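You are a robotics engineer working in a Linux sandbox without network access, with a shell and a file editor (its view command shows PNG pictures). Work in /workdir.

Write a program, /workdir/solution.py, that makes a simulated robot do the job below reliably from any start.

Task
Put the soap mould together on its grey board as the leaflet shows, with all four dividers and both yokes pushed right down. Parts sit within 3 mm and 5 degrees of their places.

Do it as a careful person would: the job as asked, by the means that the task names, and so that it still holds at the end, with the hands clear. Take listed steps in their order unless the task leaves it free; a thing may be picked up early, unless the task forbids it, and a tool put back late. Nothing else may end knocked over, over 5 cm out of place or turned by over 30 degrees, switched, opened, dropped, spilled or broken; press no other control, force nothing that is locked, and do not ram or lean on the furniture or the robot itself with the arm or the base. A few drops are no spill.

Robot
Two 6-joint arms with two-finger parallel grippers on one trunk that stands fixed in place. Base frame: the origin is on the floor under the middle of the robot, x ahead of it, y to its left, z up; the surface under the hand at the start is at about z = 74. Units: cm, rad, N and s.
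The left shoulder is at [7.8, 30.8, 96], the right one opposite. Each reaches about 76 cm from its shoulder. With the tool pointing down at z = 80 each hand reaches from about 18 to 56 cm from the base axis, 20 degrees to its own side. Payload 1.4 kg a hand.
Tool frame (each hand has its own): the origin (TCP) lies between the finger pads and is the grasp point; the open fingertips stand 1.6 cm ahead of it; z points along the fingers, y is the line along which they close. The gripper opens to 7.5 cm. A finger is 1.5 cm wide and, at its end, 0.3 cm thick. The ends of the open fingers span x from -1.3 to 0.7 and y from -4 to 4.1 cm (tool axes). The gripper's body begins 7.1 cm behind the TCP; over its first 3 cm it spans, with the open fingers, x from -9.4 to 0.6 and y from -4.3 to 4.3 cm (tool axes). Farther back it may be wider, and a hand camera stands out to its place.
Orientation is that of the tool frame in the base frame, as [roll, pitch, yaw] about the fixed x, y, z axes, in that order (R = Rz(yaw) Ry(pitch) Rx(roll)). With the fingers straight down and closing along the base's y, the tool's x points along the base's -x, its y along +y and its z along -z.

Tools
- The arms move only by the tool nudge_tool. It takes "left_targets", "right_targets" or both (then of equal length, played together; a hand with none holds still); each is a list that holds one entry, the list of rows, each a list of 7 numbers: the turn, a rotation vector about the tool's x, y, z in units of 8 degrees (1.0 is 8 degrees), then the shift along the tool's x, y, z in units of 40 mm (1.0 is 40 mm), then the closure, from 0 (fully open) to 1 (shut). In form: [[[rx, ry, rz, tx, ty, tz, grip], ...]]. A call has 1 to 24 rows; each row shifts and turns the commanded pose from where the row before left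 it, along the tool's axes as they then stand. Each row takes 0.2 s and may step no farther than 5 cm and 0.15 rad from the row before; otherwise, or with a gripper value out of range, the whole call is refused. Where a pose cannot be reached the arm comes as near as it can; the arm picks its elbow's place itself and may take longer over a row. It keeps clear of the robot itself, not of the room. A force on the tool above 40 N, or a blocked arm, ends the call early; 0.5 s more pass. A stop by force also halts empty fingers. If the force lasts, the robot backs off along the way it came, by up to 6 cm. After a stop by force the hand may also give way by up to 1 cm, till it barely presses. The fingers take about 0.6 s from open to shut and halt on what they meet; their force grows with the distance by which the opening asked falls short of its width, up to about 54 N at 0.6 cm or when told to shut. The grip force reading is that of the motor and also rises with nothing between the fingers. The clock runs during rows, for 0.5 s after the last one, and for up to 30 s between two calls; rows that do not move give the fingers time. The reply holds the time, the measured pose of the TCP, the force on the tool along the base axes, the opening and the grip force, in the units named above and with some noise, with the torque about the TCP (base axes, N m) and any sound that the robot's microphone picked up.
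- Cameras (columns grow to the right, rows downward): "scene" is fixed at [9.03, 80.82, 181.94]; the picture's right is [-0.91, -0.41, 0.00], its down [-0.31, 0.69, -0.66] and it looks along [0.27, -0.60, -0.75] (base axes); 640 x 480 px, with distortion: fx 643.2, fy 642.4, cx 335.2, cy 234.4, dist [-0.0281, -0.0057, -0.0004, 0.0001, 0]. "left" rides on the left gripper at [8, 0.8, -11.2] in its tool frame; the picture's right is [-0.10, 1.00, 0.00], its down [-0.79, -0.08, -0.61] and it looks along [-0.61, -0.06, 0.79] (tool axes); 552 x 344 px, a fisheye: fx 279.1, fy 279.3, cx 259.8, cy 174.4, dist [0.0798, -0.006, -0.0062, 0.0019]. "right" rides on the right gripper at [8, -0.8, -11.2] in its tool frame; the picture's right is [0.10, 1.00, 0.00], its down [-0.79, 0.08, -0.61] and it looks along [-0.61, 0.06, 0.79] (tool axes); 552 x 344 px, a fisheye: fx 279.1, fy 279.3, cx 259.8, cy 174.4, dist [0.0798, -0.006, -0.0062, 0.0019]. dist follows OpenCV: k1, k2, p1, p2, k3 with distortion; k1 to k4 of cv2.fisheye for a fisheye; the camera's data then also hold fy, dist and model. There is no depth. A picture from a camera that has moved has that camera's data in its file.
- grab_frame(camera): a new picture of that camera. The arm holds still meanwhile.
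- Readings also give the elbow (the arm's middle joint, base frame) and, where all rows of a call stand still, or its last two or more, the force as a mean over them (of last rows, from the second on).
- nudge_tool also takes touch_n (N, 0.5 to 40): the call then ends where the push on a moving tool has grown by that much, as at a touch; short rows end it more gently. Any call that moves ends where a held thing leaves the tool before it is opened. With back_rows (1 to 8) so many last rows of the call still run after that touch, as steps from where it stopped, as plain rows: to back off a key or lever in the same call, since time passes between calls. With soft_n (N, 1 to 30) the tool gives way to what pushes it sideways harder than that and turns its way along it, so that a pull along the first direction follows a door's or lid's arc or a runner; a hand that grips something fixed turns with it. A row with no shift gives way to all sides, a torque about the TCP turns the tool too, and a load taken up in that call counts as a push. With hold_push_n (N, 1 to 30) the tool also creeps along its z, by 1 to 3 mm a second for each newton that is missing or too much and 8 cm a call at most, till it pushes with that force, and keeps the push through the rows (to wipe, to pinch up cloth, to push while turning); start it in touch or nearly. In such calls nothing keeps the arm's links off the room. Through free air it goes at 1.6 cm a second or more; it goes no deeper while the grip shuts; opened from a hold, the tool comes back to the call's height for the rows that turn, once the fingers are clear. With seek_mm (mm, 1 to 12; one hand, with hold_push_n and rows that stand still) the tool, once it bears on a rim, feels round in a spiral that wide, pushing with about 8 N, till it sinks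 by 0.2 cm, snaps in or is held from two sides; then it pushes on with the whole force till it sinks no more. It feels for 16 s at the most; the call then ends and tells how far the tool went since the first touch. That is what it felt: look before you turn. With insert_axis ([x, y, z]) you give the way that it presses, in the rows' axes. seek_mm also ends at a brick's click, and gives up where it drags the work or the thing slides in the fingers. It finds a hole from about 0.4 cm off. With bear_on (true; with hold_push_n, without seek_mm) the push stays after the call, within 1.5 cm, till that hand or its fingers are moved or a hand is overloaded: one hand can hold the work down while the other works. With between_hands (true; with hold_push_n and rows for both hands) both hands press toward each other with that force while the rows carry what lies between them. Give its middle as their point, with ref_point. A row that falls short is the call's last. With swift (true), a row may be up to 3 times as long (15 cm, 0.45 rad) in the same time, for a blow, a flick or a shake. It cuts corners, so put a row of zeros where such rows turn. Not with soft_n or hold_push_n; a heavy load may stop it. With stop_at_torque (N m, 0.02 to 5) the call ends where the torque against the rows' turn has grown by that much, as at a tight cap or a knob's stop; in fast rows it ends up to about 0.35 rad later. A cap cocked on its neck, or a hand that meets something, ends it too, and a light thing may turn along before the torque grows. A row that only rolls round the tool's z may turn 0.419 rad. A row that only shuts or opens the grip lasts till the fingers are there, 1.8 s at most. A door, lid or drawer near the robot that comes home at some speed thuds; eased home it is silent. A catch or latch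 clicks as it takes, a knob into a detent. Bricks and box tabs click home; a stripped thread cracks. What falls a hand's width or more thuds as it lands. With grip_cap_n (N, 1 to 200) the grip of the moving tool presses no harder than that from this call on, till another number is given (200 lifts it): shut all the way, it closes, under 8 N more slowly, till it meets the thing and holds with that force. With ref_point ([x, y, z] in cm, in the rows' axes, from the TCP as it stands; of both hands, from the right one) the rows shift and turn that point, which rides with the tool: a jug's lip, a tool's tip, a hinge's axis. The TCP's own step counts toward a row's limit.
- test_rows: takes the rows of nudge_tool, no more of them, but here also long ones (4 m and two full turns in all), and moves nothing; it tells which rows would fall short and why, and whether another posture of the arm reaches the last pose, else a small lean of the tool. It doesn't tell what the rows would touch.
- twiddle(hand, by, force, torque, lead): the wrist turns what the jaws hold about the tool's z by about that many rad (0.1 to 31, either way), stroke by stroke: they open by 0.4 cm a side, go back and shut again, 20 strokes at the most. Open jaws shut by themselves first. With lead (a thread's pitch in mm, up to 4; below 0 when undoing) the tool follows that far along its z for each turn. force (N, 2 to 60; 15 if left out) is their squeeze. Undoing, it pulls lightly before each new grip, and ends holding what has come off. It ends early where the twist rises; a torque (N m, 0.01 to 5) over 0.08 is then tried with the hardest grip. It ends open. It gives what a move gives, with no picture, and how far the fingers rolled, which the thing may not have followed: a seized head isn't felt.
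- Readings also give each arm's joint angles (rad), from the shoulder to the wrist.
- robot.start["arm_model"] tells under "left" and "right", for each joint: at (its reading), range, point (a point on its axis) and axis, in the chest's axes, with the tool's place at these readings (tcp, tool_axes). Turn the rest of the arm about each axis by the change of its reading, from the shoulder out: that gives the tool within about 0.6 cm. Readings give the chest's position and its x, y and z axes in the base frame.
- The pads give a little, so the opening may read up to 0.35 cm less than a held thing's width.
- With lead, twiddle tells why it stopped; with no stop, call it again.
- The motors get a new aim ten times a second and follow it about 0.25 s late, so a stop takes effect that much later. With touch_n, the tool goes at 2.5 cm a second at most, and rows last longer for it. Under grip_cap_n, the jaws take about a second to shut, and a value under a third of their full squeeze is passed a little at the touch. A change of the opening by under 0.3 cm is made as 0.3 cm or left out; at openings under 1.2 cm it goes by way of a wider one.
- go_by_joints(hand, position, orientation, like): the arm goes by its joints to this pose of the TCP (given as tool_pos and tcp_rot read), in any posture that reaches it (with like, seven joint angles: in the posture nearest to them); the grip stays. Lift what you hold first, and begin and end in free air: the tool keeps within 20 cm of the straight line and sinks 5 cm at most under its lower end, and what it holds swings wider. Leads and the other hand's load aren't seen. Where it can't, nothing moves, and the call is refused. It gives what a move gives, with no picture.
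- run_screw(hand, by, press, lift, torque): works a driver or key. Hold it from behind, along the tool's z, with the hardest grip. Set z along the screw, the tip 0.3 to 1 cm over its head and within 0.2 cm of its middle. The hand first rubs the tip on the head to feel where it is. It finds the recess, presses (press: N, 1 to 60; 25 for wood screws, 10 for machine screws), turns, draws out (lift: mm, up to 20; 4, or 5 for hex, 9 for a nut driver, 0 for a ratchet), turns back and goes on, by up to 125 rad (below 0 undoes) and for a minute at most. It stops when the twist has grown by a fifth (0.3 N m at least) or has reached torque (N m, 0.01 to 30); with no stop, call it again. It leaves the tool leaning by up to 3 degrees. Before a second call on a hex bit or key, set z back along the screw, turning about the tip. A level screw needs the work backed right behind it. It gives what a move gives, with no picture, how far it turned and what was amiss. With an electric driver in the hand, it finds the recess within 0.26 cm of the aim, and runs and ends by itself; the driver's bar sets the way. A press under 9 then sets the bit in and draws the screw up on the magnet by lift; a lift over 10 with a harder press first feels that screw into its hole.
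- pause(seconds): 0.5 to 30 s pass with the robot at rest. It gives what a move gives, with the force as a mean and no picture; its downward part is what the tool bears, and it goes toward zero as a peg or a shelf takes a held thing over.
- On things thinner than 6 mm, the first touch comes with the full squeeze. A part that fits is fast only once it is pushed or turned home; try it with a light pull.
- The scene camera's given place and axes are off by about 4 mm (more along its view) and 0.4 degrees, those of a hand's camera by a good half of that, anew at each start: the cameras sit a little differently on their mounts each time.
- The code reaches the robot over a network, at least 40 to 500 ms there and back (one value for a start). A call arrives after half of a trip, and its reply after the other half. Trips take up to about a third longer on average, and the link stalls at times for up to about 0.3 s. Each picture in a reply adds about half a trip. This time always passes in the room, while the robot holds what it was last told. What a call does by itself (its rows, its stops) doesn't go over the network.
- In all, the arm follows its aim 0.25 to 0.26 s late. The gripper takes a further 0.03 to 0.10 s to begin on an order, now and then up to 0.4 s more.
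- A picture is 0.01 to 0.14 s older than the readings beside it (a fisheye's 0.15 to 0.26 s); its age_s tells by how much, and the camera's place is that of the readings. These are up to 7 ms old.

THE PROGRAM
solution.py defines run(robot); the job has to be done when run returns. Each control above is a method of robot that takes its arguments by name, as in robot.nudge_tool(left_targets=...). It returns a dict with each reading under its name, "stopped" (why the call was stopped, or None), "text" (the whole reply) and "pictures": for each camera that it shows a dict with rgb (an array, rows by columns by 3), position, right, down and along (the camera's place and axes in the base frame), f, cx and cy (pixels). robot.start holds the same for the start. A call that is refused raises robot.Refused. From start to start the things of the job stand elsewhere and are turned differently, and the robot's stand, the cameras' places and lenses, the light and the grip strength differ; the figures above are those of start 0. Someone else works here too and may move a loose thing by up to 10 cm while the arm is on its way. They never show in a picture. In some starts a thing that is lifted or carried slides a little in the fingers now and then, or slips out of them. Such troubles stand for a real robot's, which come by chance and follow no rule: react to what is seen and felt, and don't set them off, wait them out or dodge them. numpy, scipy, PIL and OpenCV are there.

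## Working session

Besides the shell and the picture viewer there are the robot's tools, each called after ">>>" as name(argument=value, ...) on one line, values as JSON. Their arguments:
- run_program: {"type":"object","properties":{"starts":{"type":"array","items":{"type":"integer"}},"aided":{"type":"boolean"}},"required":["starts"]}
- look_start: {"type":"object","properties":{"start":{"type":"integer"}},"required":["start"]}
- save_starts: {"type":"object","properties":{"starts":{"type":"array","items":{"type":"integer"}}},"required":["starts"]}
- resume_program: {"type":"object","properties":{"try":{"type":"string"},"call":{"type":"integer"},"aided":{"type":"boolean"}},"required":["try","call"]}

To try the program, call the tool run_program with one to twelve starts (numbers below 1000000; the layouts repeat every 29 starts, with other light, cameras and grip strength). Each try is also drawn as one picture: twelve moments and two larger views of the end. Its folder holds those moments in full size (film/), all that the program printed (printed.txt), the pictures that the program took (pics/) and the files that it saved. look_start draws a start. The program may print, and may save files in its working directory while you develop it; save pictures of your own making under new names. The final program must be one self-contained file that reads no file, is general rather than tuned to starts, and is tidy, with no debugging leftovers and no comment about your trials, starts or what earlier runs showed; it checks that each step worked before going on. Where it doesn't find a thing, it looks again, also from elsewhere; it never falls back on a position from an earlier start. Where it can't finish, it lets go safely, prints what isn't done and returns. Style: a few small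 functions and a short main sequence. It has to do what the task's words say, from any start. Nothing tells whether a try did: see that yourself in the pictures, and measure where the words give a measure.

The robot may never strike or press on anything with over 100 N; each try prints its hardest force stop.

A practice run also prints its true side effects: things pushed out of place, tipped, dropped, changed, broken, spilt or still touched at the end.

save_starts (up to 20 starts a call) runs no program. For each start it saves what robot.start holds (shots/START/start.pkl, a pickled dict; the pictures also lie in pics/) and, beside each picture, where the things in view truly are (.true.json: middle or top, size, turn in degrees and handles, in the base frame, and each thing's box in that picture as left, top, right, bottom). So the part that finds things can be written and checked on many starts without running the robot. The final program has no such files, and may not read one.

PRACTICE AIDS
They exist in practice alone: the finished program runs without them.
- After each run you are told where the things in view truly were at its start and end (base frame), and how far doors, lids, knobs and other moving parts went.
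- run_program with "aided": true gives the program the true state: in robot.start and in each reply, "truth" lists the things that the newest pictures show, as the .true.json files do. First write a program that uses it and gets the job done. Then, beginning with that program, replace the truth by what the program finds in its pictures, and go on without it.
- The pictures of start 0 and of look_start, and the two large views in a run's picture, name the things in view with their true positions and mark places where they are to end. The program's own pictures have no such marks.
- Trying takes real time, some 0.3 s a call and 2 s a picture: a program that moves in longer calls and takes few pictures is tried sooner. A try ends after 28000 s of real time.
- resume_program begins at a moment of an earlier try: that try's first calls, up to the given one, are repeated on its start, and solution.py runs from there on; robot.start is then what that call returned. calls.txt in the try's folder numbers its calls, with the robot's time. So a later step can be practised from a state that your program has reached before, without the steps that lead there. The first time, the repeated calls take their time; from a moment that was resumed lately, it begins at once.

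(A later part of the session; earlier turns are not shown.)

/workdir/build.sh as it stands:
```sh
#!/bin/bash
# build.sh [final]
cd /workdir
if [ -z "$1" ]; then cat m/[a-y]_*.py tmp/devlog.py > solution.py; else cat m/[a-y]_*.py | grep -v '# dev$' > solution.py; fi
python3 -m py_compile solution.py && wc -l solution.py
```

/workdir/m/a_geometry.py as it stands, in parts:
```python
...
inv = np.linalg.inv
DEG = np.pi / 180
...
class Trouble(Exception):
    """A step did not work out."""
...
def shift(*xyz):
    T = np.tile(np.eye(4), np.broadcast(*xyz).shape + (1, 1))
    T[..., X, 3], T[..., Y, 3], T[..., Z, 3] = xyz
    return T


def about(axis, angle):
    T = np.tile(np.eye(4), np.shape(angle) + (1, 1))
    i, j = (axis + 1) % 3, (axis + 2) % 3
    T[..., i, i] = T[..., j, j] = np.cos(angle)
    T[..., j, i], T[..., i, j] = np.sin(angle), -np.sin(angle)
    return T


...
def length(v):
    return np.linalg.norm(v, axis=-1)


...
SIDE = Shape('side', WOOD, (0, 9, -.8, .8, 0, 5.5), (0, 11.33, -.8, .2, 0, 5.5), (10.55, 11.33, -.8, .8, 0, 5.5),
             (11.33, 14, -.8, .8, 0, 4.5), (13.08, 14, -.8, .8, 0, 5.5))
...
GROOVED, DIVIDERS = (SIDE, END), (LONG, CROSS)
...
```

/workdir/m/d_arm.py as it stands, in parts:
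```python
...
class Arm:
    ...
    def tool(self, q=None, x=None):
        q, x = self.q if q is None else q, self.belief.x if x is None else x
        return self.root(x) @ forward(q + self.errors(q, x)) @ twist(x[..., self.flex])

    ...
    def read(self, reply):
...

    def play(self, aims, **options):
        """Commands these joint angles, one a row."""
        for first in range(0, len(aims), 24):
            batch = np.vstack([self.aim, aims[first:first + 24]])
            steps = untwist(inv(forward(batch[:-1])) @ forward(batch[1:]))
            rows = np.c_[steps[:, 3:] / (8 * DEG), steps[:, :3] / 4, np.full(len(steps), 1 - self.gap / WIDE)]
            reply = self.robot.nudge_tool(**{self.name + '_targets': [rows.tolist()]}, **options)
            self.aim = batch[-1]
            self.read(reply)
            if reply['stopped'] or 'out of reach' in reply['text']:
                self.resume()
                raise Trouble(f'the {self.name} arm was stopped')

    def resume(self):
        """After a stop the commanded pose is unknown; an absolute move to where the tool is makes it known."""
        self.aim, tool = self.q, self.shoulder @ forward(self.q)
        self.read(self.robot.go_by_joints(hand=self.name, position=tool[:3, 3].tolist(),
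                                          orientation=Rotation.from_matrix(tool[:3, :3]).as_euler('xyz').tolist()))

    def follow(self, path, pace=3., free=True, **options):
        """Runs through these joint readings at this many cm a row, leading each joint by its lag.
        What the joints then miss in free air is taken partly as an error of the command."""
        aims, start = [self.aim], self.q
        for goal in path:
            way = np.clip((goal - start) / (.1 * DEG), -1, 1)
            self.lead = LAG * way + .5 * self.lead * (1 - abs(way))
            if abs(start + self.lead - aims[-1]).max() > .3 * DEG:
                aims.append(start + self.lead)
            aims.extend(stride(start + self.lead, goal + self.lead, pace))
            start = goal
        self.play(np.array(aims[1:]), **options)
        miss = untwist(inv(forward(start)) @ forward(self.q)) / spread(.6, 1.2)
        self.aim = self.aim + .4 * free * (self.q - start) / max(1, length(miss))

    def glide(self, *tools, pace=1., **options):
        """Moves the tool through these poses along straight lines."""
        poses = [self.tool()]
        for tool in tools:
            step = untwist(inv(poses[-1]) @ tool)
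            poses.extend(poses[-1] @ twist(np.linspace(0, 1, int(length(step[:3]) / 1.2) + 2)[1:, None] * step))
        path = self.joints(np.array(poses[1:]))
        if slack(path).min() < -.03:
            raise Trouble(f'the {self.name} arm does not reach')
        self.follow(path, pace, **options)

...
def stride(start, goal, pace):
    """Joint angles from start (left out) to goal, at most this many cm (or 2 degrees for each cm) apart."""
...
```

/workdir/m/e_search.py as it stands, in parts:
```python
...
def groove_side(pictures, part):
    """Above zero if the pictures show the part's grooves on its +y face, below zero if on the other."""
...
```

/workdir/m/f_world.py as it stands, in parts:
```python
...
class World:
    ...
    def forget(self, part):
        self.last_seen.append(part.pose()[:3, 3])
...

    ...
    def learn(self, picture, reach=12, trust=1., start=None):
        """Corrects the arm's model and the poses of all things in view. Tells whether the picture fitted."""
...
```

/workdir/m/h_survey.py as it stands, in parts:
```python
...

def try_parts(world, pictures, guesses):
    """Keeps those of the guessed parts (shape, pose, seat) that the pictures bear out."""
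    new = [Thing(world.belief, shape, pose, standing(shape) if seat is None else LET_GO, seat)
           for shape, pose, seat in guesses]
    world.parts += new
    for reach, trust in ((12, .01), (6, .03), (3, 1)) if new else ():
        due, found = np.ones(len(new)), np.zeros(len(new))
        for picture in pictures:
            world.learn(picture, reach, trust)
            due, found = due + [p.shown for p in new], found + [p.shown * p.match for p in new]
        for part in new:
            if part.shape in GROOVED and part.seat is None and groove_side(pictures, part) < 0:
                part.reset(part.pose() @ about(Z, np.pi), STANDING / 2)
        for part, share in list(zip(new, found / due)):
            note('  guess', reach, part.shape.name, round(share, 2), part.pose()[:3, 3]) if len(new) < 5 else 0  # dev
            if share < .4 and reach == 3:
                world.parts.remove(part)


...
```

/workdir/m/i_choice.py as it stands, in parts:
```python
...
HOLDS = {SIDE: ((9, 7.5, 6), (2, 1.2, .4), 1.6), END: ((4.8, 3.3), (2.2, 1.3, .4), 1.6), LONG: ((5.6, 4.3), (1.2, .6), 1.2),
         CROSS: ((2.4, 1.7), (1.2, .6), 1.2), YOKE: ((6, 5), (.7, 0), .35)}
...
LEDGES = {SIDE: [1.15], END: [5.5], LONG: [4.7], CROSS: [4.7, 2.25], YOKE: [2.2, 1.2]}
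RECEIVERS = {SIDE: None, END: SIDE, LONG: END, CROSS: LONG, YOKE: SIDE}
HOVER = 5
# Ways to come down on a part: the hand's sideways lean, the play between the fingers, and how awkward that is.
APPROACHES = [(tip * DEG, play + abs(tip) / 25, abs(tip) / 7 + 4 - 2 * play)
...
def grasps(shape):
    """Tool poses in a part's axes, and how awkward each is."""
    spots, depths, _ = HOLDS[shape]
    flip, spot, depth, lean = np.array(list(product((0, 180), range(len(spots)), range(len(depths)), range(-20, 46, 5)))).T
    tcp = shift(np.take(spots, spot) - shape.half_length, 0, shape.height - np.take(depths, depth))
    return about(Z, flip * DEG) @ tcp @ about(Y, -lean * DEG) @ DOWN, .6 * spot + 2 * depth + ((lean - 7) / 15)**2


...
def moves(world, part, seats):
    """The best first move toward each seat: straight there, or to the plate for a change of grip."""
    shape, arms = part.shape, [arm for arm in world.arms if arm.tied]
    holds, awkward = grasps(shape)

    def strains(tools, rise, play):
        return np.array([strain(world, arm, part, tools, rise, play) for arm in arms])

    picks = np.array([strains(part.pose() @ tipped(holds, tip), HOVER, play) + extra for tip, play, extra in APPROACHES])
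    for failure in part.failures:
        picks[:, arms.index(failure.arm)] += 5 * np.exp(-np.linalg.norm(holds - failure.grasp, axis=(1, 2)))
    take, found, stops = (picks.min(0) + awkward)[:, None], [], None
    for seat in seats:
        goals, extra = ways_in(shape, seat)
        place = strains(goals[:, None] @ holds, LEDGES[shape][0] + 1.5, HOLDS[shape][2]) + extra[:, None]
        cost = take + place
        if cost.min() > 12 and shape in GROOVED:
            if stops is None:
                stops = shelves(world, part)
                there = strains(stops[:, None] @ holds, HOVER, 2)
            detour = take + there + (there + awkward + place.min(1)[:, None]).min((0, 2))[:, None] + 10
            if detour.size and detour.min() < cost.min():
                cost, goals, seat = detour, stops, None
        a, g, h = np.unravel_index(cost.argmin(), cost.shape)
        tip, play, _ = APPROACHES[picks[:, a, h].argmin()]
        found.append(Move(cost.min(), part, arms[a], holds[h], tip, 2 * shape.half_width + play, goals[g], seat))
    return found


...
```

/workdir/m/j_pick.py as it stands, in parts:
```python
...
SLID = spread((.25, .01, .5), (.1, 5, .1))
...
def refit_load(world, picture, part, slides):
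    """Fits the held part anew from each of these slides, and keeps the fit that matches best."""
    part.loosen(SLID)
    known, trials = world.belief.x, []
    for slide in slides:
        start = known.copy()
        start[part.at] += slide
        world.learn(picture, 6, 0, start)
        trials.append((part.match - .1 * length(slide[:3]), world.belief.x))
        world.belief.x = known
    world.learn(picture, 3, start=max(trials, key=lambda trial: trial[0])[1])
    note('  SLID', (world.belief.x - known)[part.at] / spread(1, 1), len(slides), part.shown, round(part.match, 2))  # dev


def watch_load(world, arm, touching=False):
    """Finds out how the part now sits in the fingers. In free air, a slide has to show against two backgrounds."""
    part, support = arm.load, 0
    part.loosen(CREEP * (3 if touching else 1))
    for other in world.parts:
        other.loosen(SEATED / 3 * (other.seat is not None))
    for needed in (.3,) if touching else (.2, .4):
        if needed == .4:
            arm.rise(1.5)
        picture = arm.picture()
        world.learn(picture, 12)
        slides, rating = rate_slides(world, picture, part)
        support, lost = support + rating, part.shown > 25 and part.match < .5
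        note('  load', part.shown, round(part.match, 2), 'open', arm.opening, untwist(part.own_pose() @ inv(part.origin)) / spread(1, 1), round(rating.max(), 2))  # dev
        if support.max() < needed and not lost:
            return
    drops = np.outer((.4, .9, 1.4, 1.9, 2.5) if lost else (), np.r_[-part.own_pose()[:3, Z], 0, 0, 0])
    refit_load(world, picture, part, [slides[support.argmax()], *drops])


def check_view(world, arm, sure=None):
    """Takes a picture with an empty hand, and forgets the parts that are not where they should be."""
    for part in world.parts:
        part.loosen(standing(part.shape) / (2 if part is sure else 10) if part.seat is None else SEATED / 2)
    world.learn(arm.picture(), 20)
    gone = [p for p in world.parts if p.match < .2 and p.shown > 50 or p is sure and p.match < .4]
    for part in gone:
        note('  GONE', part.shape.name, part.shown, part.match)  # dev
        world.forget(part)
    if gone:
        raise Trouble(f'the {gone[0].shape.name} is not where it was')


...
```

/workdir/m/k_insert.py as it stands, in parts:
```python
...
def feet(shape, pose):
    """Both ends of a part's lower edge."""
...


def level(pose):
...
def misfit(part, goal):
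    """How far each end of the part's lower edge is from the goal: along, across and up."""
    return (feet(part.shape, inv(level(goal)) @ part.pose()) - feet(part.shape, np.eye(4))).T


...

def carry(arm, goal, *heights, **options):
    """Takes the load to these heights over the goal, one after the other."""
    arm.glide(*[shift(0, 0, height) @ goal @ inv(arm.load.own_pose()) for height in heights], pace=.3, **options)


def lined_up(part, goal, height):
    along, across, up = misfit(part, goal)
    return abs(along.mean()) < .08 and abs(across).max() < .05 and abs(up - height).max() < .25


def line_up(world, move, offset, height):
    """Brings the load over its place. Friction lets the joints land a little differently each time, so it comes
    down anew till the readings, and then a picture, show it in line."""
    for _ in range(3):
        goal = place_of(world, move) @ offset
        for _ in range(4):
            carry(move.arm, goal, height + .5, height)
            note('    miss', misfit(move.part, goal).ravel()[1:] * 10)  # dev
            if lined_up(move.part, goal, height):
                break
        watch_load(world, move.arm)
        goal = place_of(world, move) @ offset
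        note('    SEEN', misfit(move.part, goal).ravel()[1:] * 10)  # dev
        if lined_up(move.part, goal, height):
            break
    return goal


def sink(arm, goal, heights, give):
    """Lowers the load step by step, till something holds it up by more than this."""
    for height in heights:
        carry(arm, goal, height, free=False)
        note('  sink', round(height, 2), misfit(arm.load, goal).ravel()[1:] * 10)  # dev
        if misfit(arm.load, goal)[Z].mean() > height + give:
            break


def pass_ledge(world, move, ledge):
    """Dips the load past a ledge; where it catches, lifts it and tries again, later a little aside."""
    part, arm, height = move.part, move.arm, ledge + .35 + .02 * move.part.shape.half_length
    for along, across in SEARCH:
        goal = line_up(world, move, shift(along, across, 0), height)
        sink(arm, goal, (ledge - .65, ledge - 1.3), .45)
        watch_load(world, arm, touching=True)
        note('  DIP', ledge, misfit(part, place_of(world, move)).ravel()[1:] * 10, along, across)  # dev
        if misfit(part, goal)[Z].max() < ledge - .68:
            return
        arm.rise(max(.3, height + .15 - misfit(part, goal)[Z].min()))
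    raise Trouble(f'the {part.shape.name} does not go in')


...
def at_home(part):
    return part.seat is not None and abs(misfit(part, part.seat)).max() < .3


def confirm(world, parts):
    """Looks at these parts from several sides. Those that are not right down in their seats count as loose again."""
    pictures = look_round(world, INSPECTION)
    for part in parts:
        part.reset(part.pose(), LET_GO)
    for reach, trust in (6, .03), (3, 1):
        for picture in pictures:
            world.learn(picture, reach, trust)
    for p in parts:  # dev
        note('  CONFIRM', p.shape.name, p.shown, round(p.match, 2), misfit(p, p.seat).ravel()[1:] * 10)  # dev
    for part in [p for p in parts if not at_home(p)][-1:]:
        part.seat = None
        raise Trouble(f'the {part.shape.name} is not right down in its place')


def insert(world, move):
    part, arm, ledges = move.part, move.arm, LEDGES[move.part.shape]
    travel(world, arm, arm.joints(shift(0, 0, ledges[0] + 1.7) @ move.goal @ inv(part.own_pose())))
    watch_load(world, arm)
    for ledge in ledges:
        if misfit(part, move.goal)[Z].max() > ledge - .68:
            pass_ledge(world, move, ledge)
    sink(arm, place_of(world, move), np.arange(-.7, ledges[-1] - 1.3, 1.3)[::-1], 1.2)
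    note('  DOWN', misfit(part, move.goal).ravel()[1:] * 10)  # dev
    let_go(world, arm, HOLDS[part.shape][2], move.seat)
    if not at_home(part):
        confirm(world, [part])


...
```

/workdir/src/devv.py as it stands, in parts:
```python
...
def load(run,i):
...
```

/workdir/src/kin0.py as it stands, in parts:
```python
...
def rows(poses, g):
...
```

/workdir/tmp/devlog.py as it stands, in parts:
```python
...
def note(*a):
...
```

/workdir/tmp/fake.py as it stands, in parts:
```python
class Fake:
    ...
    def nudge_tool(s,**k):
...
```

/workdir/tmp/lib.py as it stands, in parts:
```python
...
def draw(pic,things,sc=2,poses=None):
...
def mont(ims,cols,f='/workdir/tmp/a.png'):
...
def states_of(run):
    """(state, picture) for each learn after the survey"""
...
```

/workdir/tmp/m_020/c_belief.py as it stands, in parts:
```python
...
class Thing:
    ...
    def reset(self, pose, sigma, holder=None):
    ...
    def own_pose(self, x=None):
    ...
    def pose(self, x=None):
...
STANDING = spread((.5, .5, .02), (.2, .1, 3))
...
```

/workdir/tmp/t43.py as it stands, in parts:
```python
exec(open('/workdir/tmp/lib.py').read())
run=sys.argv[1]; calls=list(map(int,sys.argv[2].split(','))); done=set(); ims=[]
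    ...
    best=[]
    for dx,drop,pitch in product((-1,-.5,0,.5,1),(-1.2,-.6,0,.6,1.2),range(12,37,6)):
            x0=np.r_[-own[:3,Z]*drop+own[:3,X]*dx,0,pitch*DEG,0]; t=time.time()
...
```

```bash
cd /workdir && sed -i 's/product((-1,-.5,0,.5,1),(-1.2,-.6,0,.6,1.2),range(12,37,6))/product((0,),(0,.4,.9,1.4,1.9,2.5),range(-8,33,8))/' tmp/t43.py && python3 tmp/t43.py 021_start61 547,550,557,563 | grep -v '^ *\[' | head -40
```

```text
0.53 [ 0.4   0.02  2.17 -0.06 27.1   0.09] (0, 2.5, 24)
0.52 [ 0.44  0.03  2.51 -0.05 31.45  0.12] (0, 2.5, 32)
0.51 [ 0.41  0.02  1.65  0.04 18.47  0.06] (0, 1.9, 16)
0.5 [ 0.41  0.01  2.01 -0.09 25.84  0.06] (0, 1.9, 24)
0.47 [ 0.49 -0.01  2.14 -0.1  31.67 -0.06] (0, 1.9, 32)
0.44 [ 0.45  0.01  1.42  0.01 16.72  0.06] (0, 1.4, 16)
0.42 [ 0.35  0.05  2.22  0.07 17.74  0.13] (0, 2.5, 16)
0.4 [ 0.49  0.    1.07 -0.01 16.38  0.02] (0, 0.9, 16)
0.52 [ 0.42  0.02  2.36 -0.09 29.84  0.1 ] (0, 2.5, 32)
0.47 [ 0.36  0.04  2.35 -0.06 25.53  0.15] (0, 2.5, 24)
0.45 [ 0.48 -0.02  2.01 -0.06 31.22 -0.03] (0, 1.9, 32)
0.41 [0.55 0.04 1.32 0.06 9.43 0.13] (0, 1.4, 8)
0.39 [ 0.48  0.04  1.81  0.05 10.16  0.08] (0, 1.9, 8)
0.39 [ 0.47  0.02  1.3  -0.02 14.64  0.08] (0, 1.4, 16)
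0.39 [ 0.4   0.03  1.77 -0.01 19.01  0.07] (0, 1.9, 16)
0.39 [ 0.43 -0.01  1.56 -0.12 24.43 -0.03] (0, 1.4, 24)
0.78 [ 0.28  0.    2.29 -0.1  31.72  0.05] (0, 1.9, 32)
0.75 [ 0.38  0.02  2.6  -0.1  32.22  0.1 ] (0, 2.5, 32)
0.65 [-0.16 -0.02  1.65 -0.   32.68  0.01] (0, 1.4, 32)
0.65 [ 0.27  0.02  2.38 -0.03 27.75  0.17] (0, 2.5, 24)
0.55 [ 0.28  0.01  2.03  0.02 25.01  0.14] (0, 1.9, 24)
0.54 [ 0.03 -0.03  1.32  0.   26.99 -0.02] (0, 0.9, 24)
0.52 [ 0.15 -0.05  0.05  0.14 32.83  0.04] (0, 0, 32)
0.52 [ 0.09 -0.03  0.9   0.09 33.09  0.05] (0, 0.9, 32)
0.7 [ 0.13  0.02  2.52 -0.29 33.8   0.04] (0, 2.5, 32)
0.6 [ 0.08 -0.01  1.71 -0.17 29.58 -0.05] (0, 1.4, 32)
0.6 [ 0.33 -0.02  0.06  0.15 33.84  0.06] (0, 0, 32)
0.59 [-0.35 -0.02  1.22  0.03 31.3   0.01] (0, 0.9, 32)
0.59 [ 0.06  0.01  1.9  -0.02 25.53  0.18] (0, 1.9, 24)
0.57 [ 0.13  0.01  2.1  -0.11 29.27  0.04] (0, 1.9, 32)
0.57 [ 0.13  0.04  2.42  0.07 26.04  0.24] (0, 2.5, 24)
0.55 [ 0.27 -0.01  0.4   0.16 32.38  0.09] (0, 0.4, 32)
```

View /workdir/tmp/a.png

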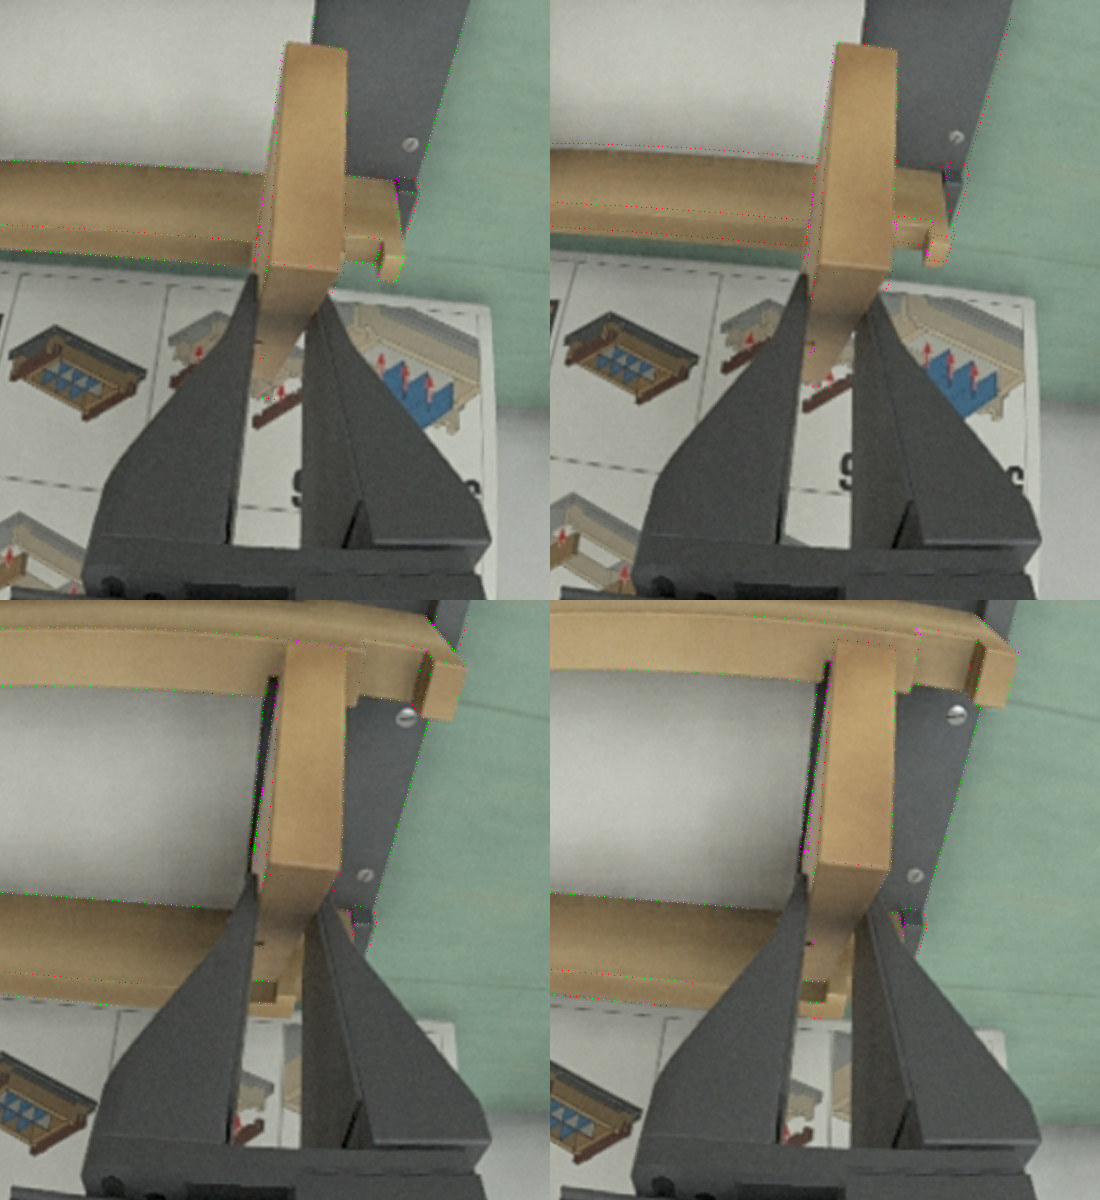

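```bash
cd /workdir && cat > tmp/t44.py <<'E'
exec(open('/workdir/tmp/lib.py').read())
out=[]
for a in sys.argv[1:]:
    run,c=a.split(':'); c=int(c)
    s,pic=[(s,p) for s,p in states_of(run) if s['call']==c][0]
    print(a,s['ok'],[(t[0][:4],int(t[2]),round(float(t[3]),2)) for t in s['things'] if t[2]>0])
    o=cv2.resize(draw(pic(),None,2,s['scene']),None,fx=.75,fy=.75,interpolation=cv2.INTER_AREA); cv2.putText(o,a,(5,25),0,.8,(255,255,255),2); out.append(o)
mont(out,2)
E
python3 tmp/t44.py 021_start62:662 021_start71:369 021_start82:473 021_start85:647 021_start69:534 021_start85:46
```

```text
021_start62:662 True [('boar', 145, 0.5), ('side', 119, 0.09), ('end', 88, 0.8), ('long', 69, 0.04), ('cros', 71, 0.68), ('cros', 59, 0.0), ('yoke', 164, 0.99), ('yoke', 90, 0.92)]
021_start71:369 True [('boar', 226, 0.78), ('plat', 47, 0.79), ('side', 277, 0.98), ('side', 201, 0.96), ('end', 95, 0.84), ('end', 123, 0.98), ('long', 210, 0.7), ('cros', 41, 0.49), ('cros', 103, 0.04), ('cros', 100, 0.82), ('yoke', 70, 0.96)]
021_start82:473 True [('boar', 186, 0.52), ('plat', 18, 0.72), ('side', 154, 0.97), ('side', 195, 0.99), ('end', 93, 0.56), ('end', 85, 0.89), ('long', 171, 0.82), ('cros', 113, 0.17), ('cros', 131, 0.98), ('cros', 129, 0.19), ('yoke', 107, 0.77)]
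021_start85:647 True [('boar', 276, 0.49), ('plat', 27, 0.67), ('side', 318, 0.94), ('end', 109, 0.87), ('end', 111, 0.86), ('cros', 86, 0.77), ('cros', 117, 0.76), ('cros', 128, 0.05), ('side', 206, 0.91), ('long', 171, 0.74)]
021_start69:534 True [('boar', 75, 0.23), ('side', 152, 0.92), ('end', 81, 0.67), ('long', 91, 0.02), ('cros', 76, 0.58), ('cros', 61, 0.84), ('yoke', 188, 0.76)]
021_start85:46 True [('boar', 576, 0.73), ('plat', 234, 0.85), ('side', 272, 0.99), ('side', 307, 0.86), ('long', 53, 0.19), ('cros', 4, 0.5), ('yoke', 122, 0.97), ('yoke', 34, 0.97)]
```

View /workdir/tmp/a.png

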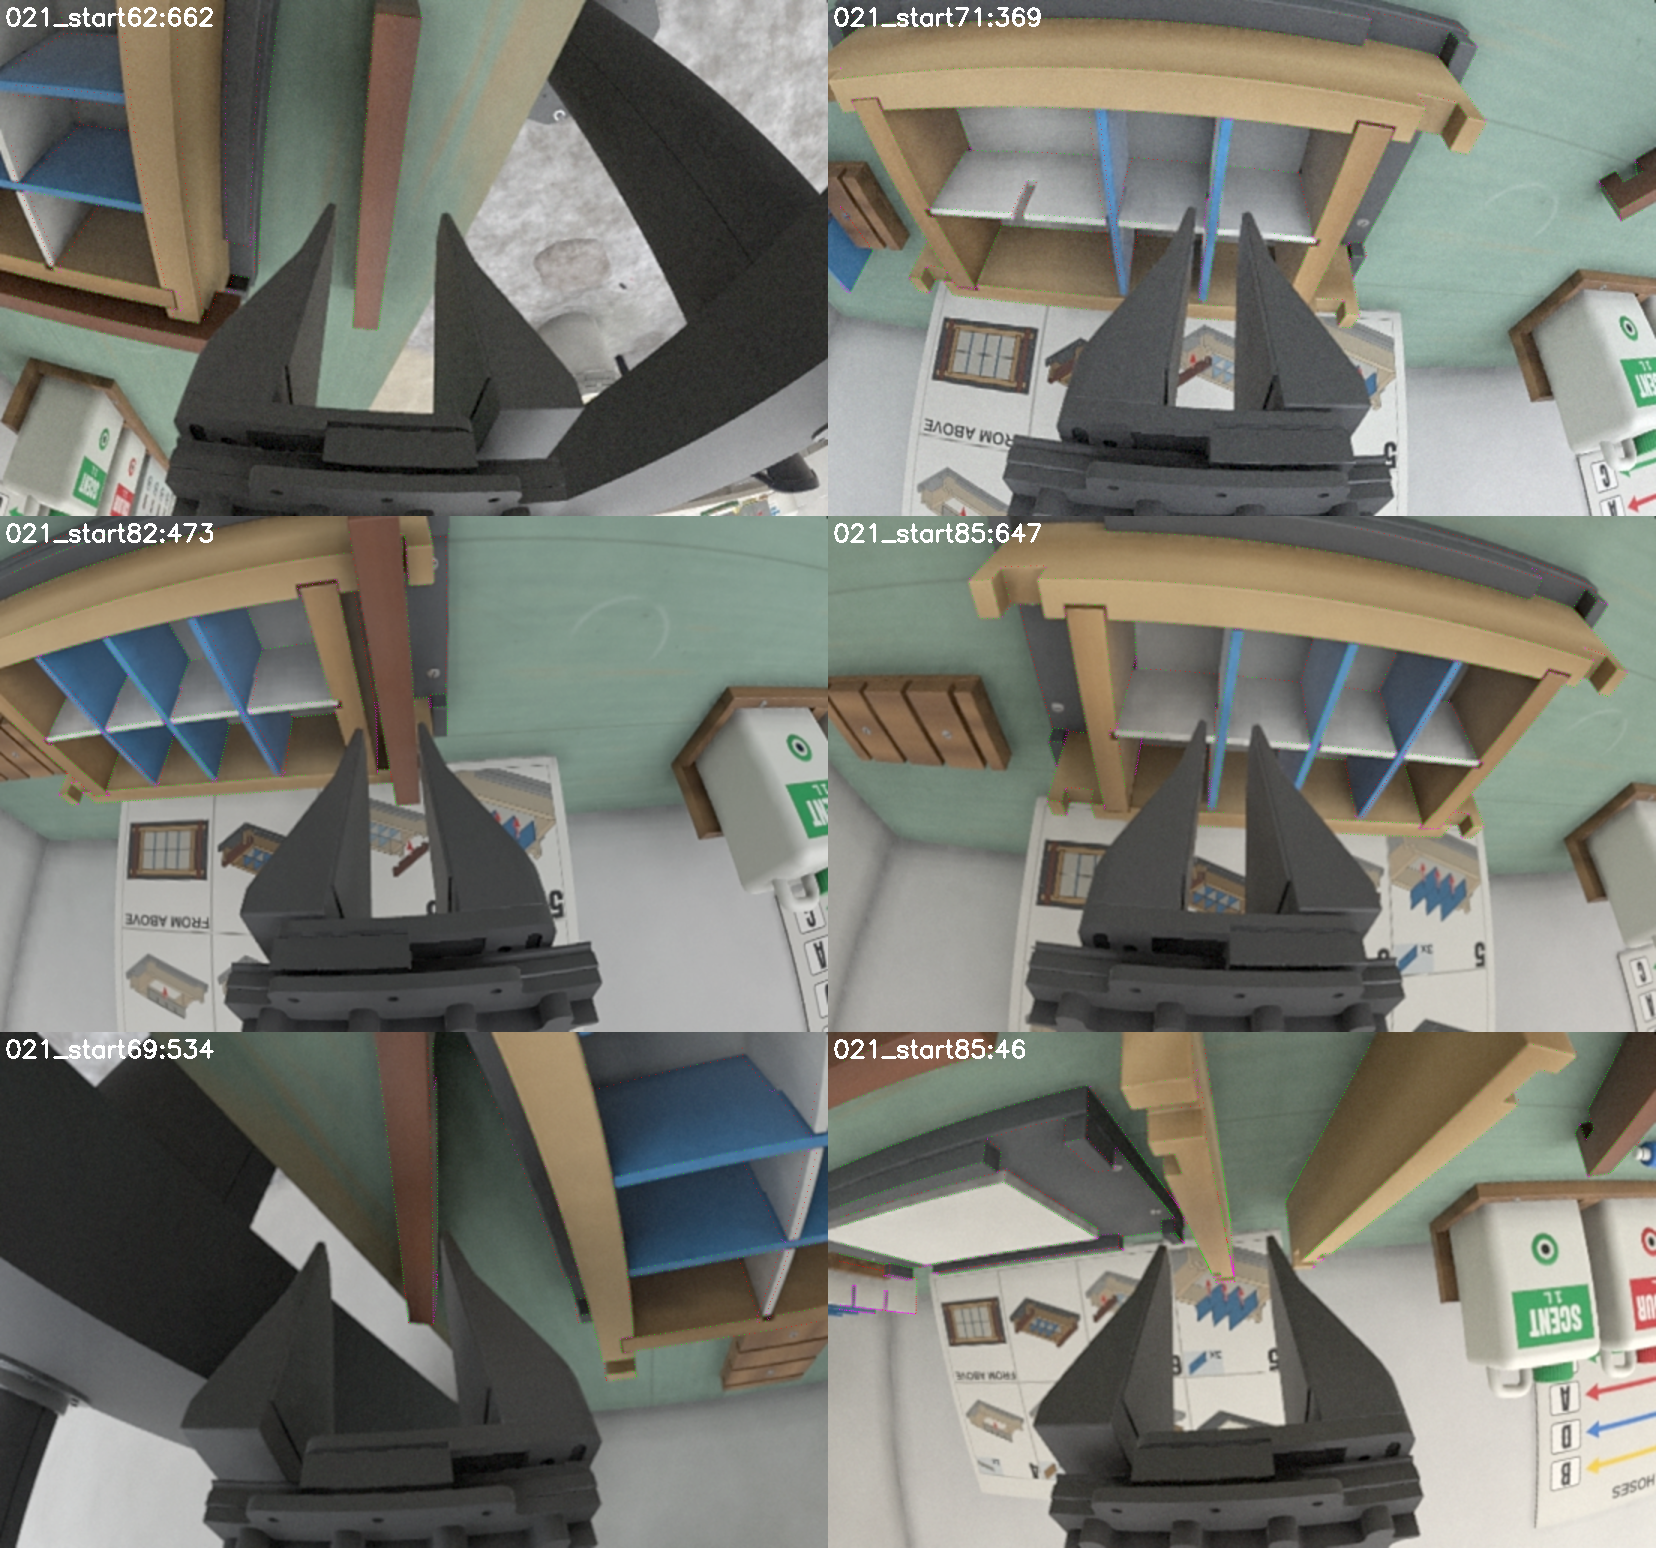

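```bash
cd /workdir && cp -r m tmp/m_021 && python3 - <<'E'
import re
def sub(f,a,b):
    s=open('m/'+f).read(); assert s.count(a)==1,(f,a,s.count(a)); open('m/'+f,'w').write(s.replace(a,b))
# arm
sub('d_arm.py',"""            reply = self.robot.nudge_tool(**{self.name + '_targets': [rows.tolist()]}, **options)
""","""            try:
                reply = self.robot.nudge_tool(**{self.name + '_targets': [rows.tolist()]})
            except self.robot.Refused as refusal:
                raise Trouble(f'the {self.name} arm refused a move') from refusal
""")
sub('d_arm.py',"def play(self, aims, **options):","def play(self, aims):")
sub('d_arm.py',"def follow(self, path, pace=3., free=True, **options):","def follow(self, path, pace=3., free=True):")
sub('d_arm.py',"self.play(np.array(aims[1:]), **options)","self.play(np.array(aims[1:]))")
sub('d_arm.py',"def glide(self, *tools, pace=1., **options):","def glide(self, *tools, pace=1., free=True):")
sub('d_arm.py',"self.follow(path, pace, **options)","self.follow(path, pace, free)")
sub('d_arm.py',"                aims.append(start + self.lead)\n","                aims.extend(stride(aims[-1], start + self.lead, 4))\n")
sub('d_arm.py',"""        self.read(self.robot.go_by_joints(hand=self.name, position=tool[:3, 3].tolist(),
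                                          orientation=Rotation.from_matrix(tool[:3, :3]).as_euler('xyz').tolist()))
""","""        position, orientation = tool[:3, 3].tolist(), Rotation.from_matrix(tool[:3, :3]).as_euler('xyz').tolist()
        with suppress(self.robot.Refused):
            self.read(self.robot.go_by_joints(hand=self.name, position=position, orientation=orientation))
""")
# survey
sub('h_survey.py','''def try_parts(world, pictures, guesses):''','''def examine(world, pictures, parts, reach, trust):
    """Learns from these pictures, and gives for each part the share of its edges that they showed."""
    due, found = np.ones(len(parts)), np.zeros(len(parts))
    for picture in pictures:
        world.learn(picture, reach, trust)
        due, found = due + [p.shown for p in parts], found + [p.shown * p.match for p in parts]
    return found / due


def try_parts(world, pictures, guesses):''')
sub('h_survey.py','''        due, found = np.ones(len(new)), np.zeros(len(new))
        for picture in pictures:
            world.learn(picture, reach, trust)
            due, found = due + [p.shown for p in new], found + [p.shown * p.match for p in new]
        for part in new:
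            if part.shape in GROOVED and part.seat is None and groove_side(pictures, part) < 0:
                part.reset(part.pose() @ about(Z, np.pi), STANDING / 2)
        for part, share in list(zip(new, found / due)):
''','''        for part, share in zip(new, examine(world, pictures, new, reach, trust)):
            if part.shape in GROOVED and part.seat is None and groove_side(pictures, part) < 0:
                part.reset(part.pose() @ about(Z, np.pi), STANDING / 2)
''')
# choice
sub('i_choice.py',"range(-20, 46, 5)","range(-20, 41, 5)")
sub('i_choice.py',"HOVER = 5\n","HOVER, SLANT = 5, 4 * DEG\n")
sub('i_choice.py',"""        place = strains(goals[:, None] @ holds, LEDGES[shape][0] + 1.5, HOLDS[shape][2]) + extra[:, None]
""","""        place = np.max([strains(goals[:, None] @ holds @ about(Y, -slant), LEDGES[shape][0] + 1.5, HOLDS[shape][2])
                        for slant in {0, SLANT * (shape is SIDE)}], 0) + extra[:, None]
""")
# pick
sub('j_pick.py','''    for slide in slides:
        start = known.copy()
        start[part.at] += slide
        world.learn(picture, 6, 0, start)
        trials.append((part.match - .1 * length(slide[:3]), world.belief.x))
        world.belief.x = known
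    world.learn(picture, 3, start=max(trials, key=lambda trial: trial[0])[1])
''','''    for slide in slides:
        world.belief.x = known.copy()
        world.belief.x[part.at] += slide
        world.learn(picture, 6, 0)
        trials.append((part.match - .015 * length(slide / SLID), world.belief.x))
    world.belief.x = max(trials, key=lambda trial: trial[0])[1]
    world.learn(picture, 3)
''')
sub('j_pick.py','''    drops = np.outer((.4, .9, 1.4, 1.9, 2.5) if lost else (), np.r_[-part.own_pose()[:3, Z], 0, 0, 0])
    refit_load(world, picture, part, [slides[support.argmax()], *drops])
''','''    slips = [np.r_[-drop * part.own_pose()[:3, Z], 0, swing * DEG, 0]
             for drop, swing in product((0, .4, .9, 1.4, 1.9, 2.5), range(0, 33, 8)) if lost]
    refit_load(world, picture, part, [slides[support.argmax()], *slips])
    if part.shown > 25 and part.match < .33:
        raise Trouble(f'the {part.shape.name} has slid too far in the fingers')
''')
sub('j_pick.py','''    """Takes a picture with an empty hand, and forgets the parts that are not where they should be."""''','''    """Takes a picture with an empty hand, and forgets the loose parts that are not where they should be."""''')
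sub('j_pick.py',"def check_view(world, arm, sure=None):","def check_view(world, arm, sure):")
sub('j_pick.py','''    gone = [p for p in world.parts if p.match < .2 and p.shown > 50 or p is sure and p.match < .4]
''','''    gone = [p for p in world.parts if p.seat is None and (p.match < .4 if p is sure else p.match < .1 and p.shown > 60)]
''')
# insert
sub('k_insert.py','''    return (feet(part.shape, inv(level(goal)) @ part.pose()) - feet(part.shape, np.eye(4))).T
''','''    return ((feet(part.shape, part.pose()) - feet(part.shape, goal)) @ level(goal)[:3, :3]).T
''')
sub('k_insert.py','''def carry(arm, goal, *heights, **options):
    """Takes the load to these heights over the goal, one after the other."""
    arm.glide(*[shift(0, 0, height) @ goal @ inv(arm.load.own_pose()) for height in heights], pace=.3, **options)
''','''def carry(arm, goals, heights, free=True):
    """Takes the load to these heights over these goals, one after the other."""
    arm.glide(*shift(0, 0, np.array(heights)) @ goals @ inv(arm.load.own_pose()), pace=.3, free=free)
''')
sub('k_insert.py','''    return abs(along.mean()) < .08 and abs(across).max() < .05 and abs(up - height).max() < .25
''','''    leeway = 2 if part.shape is SIDE else 1
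    return abs(along.mean()) < .08 * leeway and abs(across).max() < .05 and abs(up - height).max() < .25 * leeway
''')
sub('k_insert.py',"carry(move.arm, goal, height + .5, height)","carry(move.arm, goal, [height + .5, height])")
sub('k_insert.py',"carry(arm, goal, height, free=False)","carry(arm, goal, [height], free=False)")
sub('k_insert.py','''def pass_ledge(world, move, ledge):''','''def hook_in(world, move, offset, height):
    """Lowers a side with its near end first and slides that end up to its stop, so that the far end clears the other."""
    near = np.sign(move.grasp[X, 3])
    corner = shift(near * SIDE.half_length, 0, 0)
    slant = shift(-.5 * near, 0, 0) @ corner @ about(Y, near * SLANT) @ inv(corner)
    start = line_up(world, move, offset @ slant, height)
    goal = start @ inv(slant) @ shift(.17 * near, 0, 0)
    carry(move.arm, np.array([start, start @ shift(.8 * near, 0, 0), goal]), [.45, .5, .5], free=False)
    note('  hook', misfit(move.part, goal).ravel()[1:] * 10)  # dev
    return goal


def is_past(part, goal, ledge):
    return misfit(part, goal)[Z].max() < ledge - (.55 if part.shape is SIDE else .68)


def pass_ledge(world, move, ledge):''')
sub('k_insert.py','''        goal = line_up(world, move, shift(along, across, 0), height)
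        sink(arm, goal, (ledge - .65, ledge - 1.3), .45)
''','''        goal = (hook_in if part.shape is SIDE else line_up)(world, move, shift(along, across, 0), height)
        sink(arm, goal, (ledge - .65, ledge - 1.3) if part.shape is not SIDE else (.1, -.4), .45)
''')
sub('k_insert.py',"        if misfit(part, goal)[Z].max() < ledge - .68:\n","        if is_past(part, goal, ledge):\n")
sub('k_insert.py',"        if misfit(part, move.goal)[Z].max() > ledge - .68:\n","        if not is_past(part, move.goal, ledge):\n")
sub('k_insert.py','''    for reach, trust in (6, .03), (3, 1):
        for picture in pictures:
            world.learn(picture, reach, trust)
    for p in parts:  # dev
        note('  CONFIRM', p.shape.name, p.shown, round(p.match, 2), misfit(p, p.seat).ravel()[1:] * 10)  # dev
    for part in [p for p in parts if not at_home(p)][-1:]:
        part.seat = None
        raise Trouble(f'the {part.shape.name} is not right down in its place')
''','''    examine(world, pictures, parts, 6, .03)
    for part, share in zip(parts[::-1], examine(world, pictures, parts[::-1], 3, 1)):
        note('  CONFIRM', part.shape.name, round(share, 2), misfit(part, part.seat).ravel()[1:] * 10)  # dev
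        if share < .3:
            world.forget(part)
            raise Trouble(f'the {part.shape.name} is not seen in its place')
        if not at_home(part):
            part.seat = None
            raise Trouble(f'the {part.shape.name} is not right down in its place')
''')
sub('k_insert.py',"    if not at_home(part):\n        confirm","    if part.match < .4 or not at_home(part):\n        confirm")
sub('k_insert.py',"    return part.seat is not None and abs(","    return abs(")
E
./build.sh; grep -h CONFIRM runs/021*/notes.txt | awk '{n=$3; if($4=="divider"){m=$6}else{m=$5}; print n,m}' | sort -k2 -n | head -8
python3 tmp/t10.py 0 1 3 4 11 13 16 19 24 27 2>&1 | cut -c1-200
```

```text
1466 solution.py
yoke 0.66
yoke 0.68
cross 0.69
side 0.7
yoke 0.73
cross 0.74
yoke 0.74
cross 0.75
0 [0.2 0.4] sL6.0/35 in7 c13|sR9.0/25 t-10 c4|eR4.8/10 c1|eR3.3/35 shallow tight c13|yL6.0/15 shallow c4|yR6.0/10 c4 8
1 [0.2 0.4] sL6.0/35 in5 c11|sR9.0/25 c3|eR4.8/-5 t-20 c10|eR4.8/25 c2|yL6.0/10 shallow c4|yR6.0/5 shallow c4 8
3 [0.2 0.2] sL9.0/20 c4|sL9.0/5 c1|eR4.8/5 c1|eR4.8/10 c1|yL6.0/5 t-20 shallow c7|yR6.0/5 c4 9
4 [0.2 0.4] sL6.0/35 in3 c10|sL9.0/10 c1|eR4.8/20 t-20 c6|eR4.8/25 c3|yL6.0/10 shallow c4|yR6.0/10 shallow c4 9
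11 [0.2 0.5] sR9.0/5 t10 c3|sL9.0/0 c1|eR4.8/-15 c3|eR4.8/10 c1|yL6.0/5 shallow c4|yL6.0/20 t10 shallow c10 7
13 [0.2 0.3] sL6.0/40 t-10 tight in3 c17|sL9.0/15 c1|eR4.8/0 c4|eR4.8/25 c2|yL6.0/15 shallow c4|yR6.0/5 shallow c4 7
16 [0.2 0.5] sL6.0/40 in5 c12|sL9.0/15 c1|eR4.8/10 c1|eR4.8/25 t10 c5|yL6.0/15 shallow c4|yR6.0/10 shallow c4 6
19 [0.2 0.4] sR6.0/30 in3 c9|sL9.0/10 c1|eR4.8/5 c2|eR4.8/25 c6|yL6.0/10 shallow c4|yR6.0/10 shallow c4 6
24 [0.2 0.6] sL6.0/35 in7 c13|sL9.0/15 c1|eR4.8/0 t-10 c3|eR4.8/25 c3|yL6.0/20 t20 shallow c9|yR6.0/5 shallow c4 6
27 [0.2 0.3] sL7.5/40 in3 c10|sL9.0/10 c1|eR4.8/10 c1|eR4.8/25 c3|yL6.0/10 shallow c4|yR6.0/10 shallow c4 6
```

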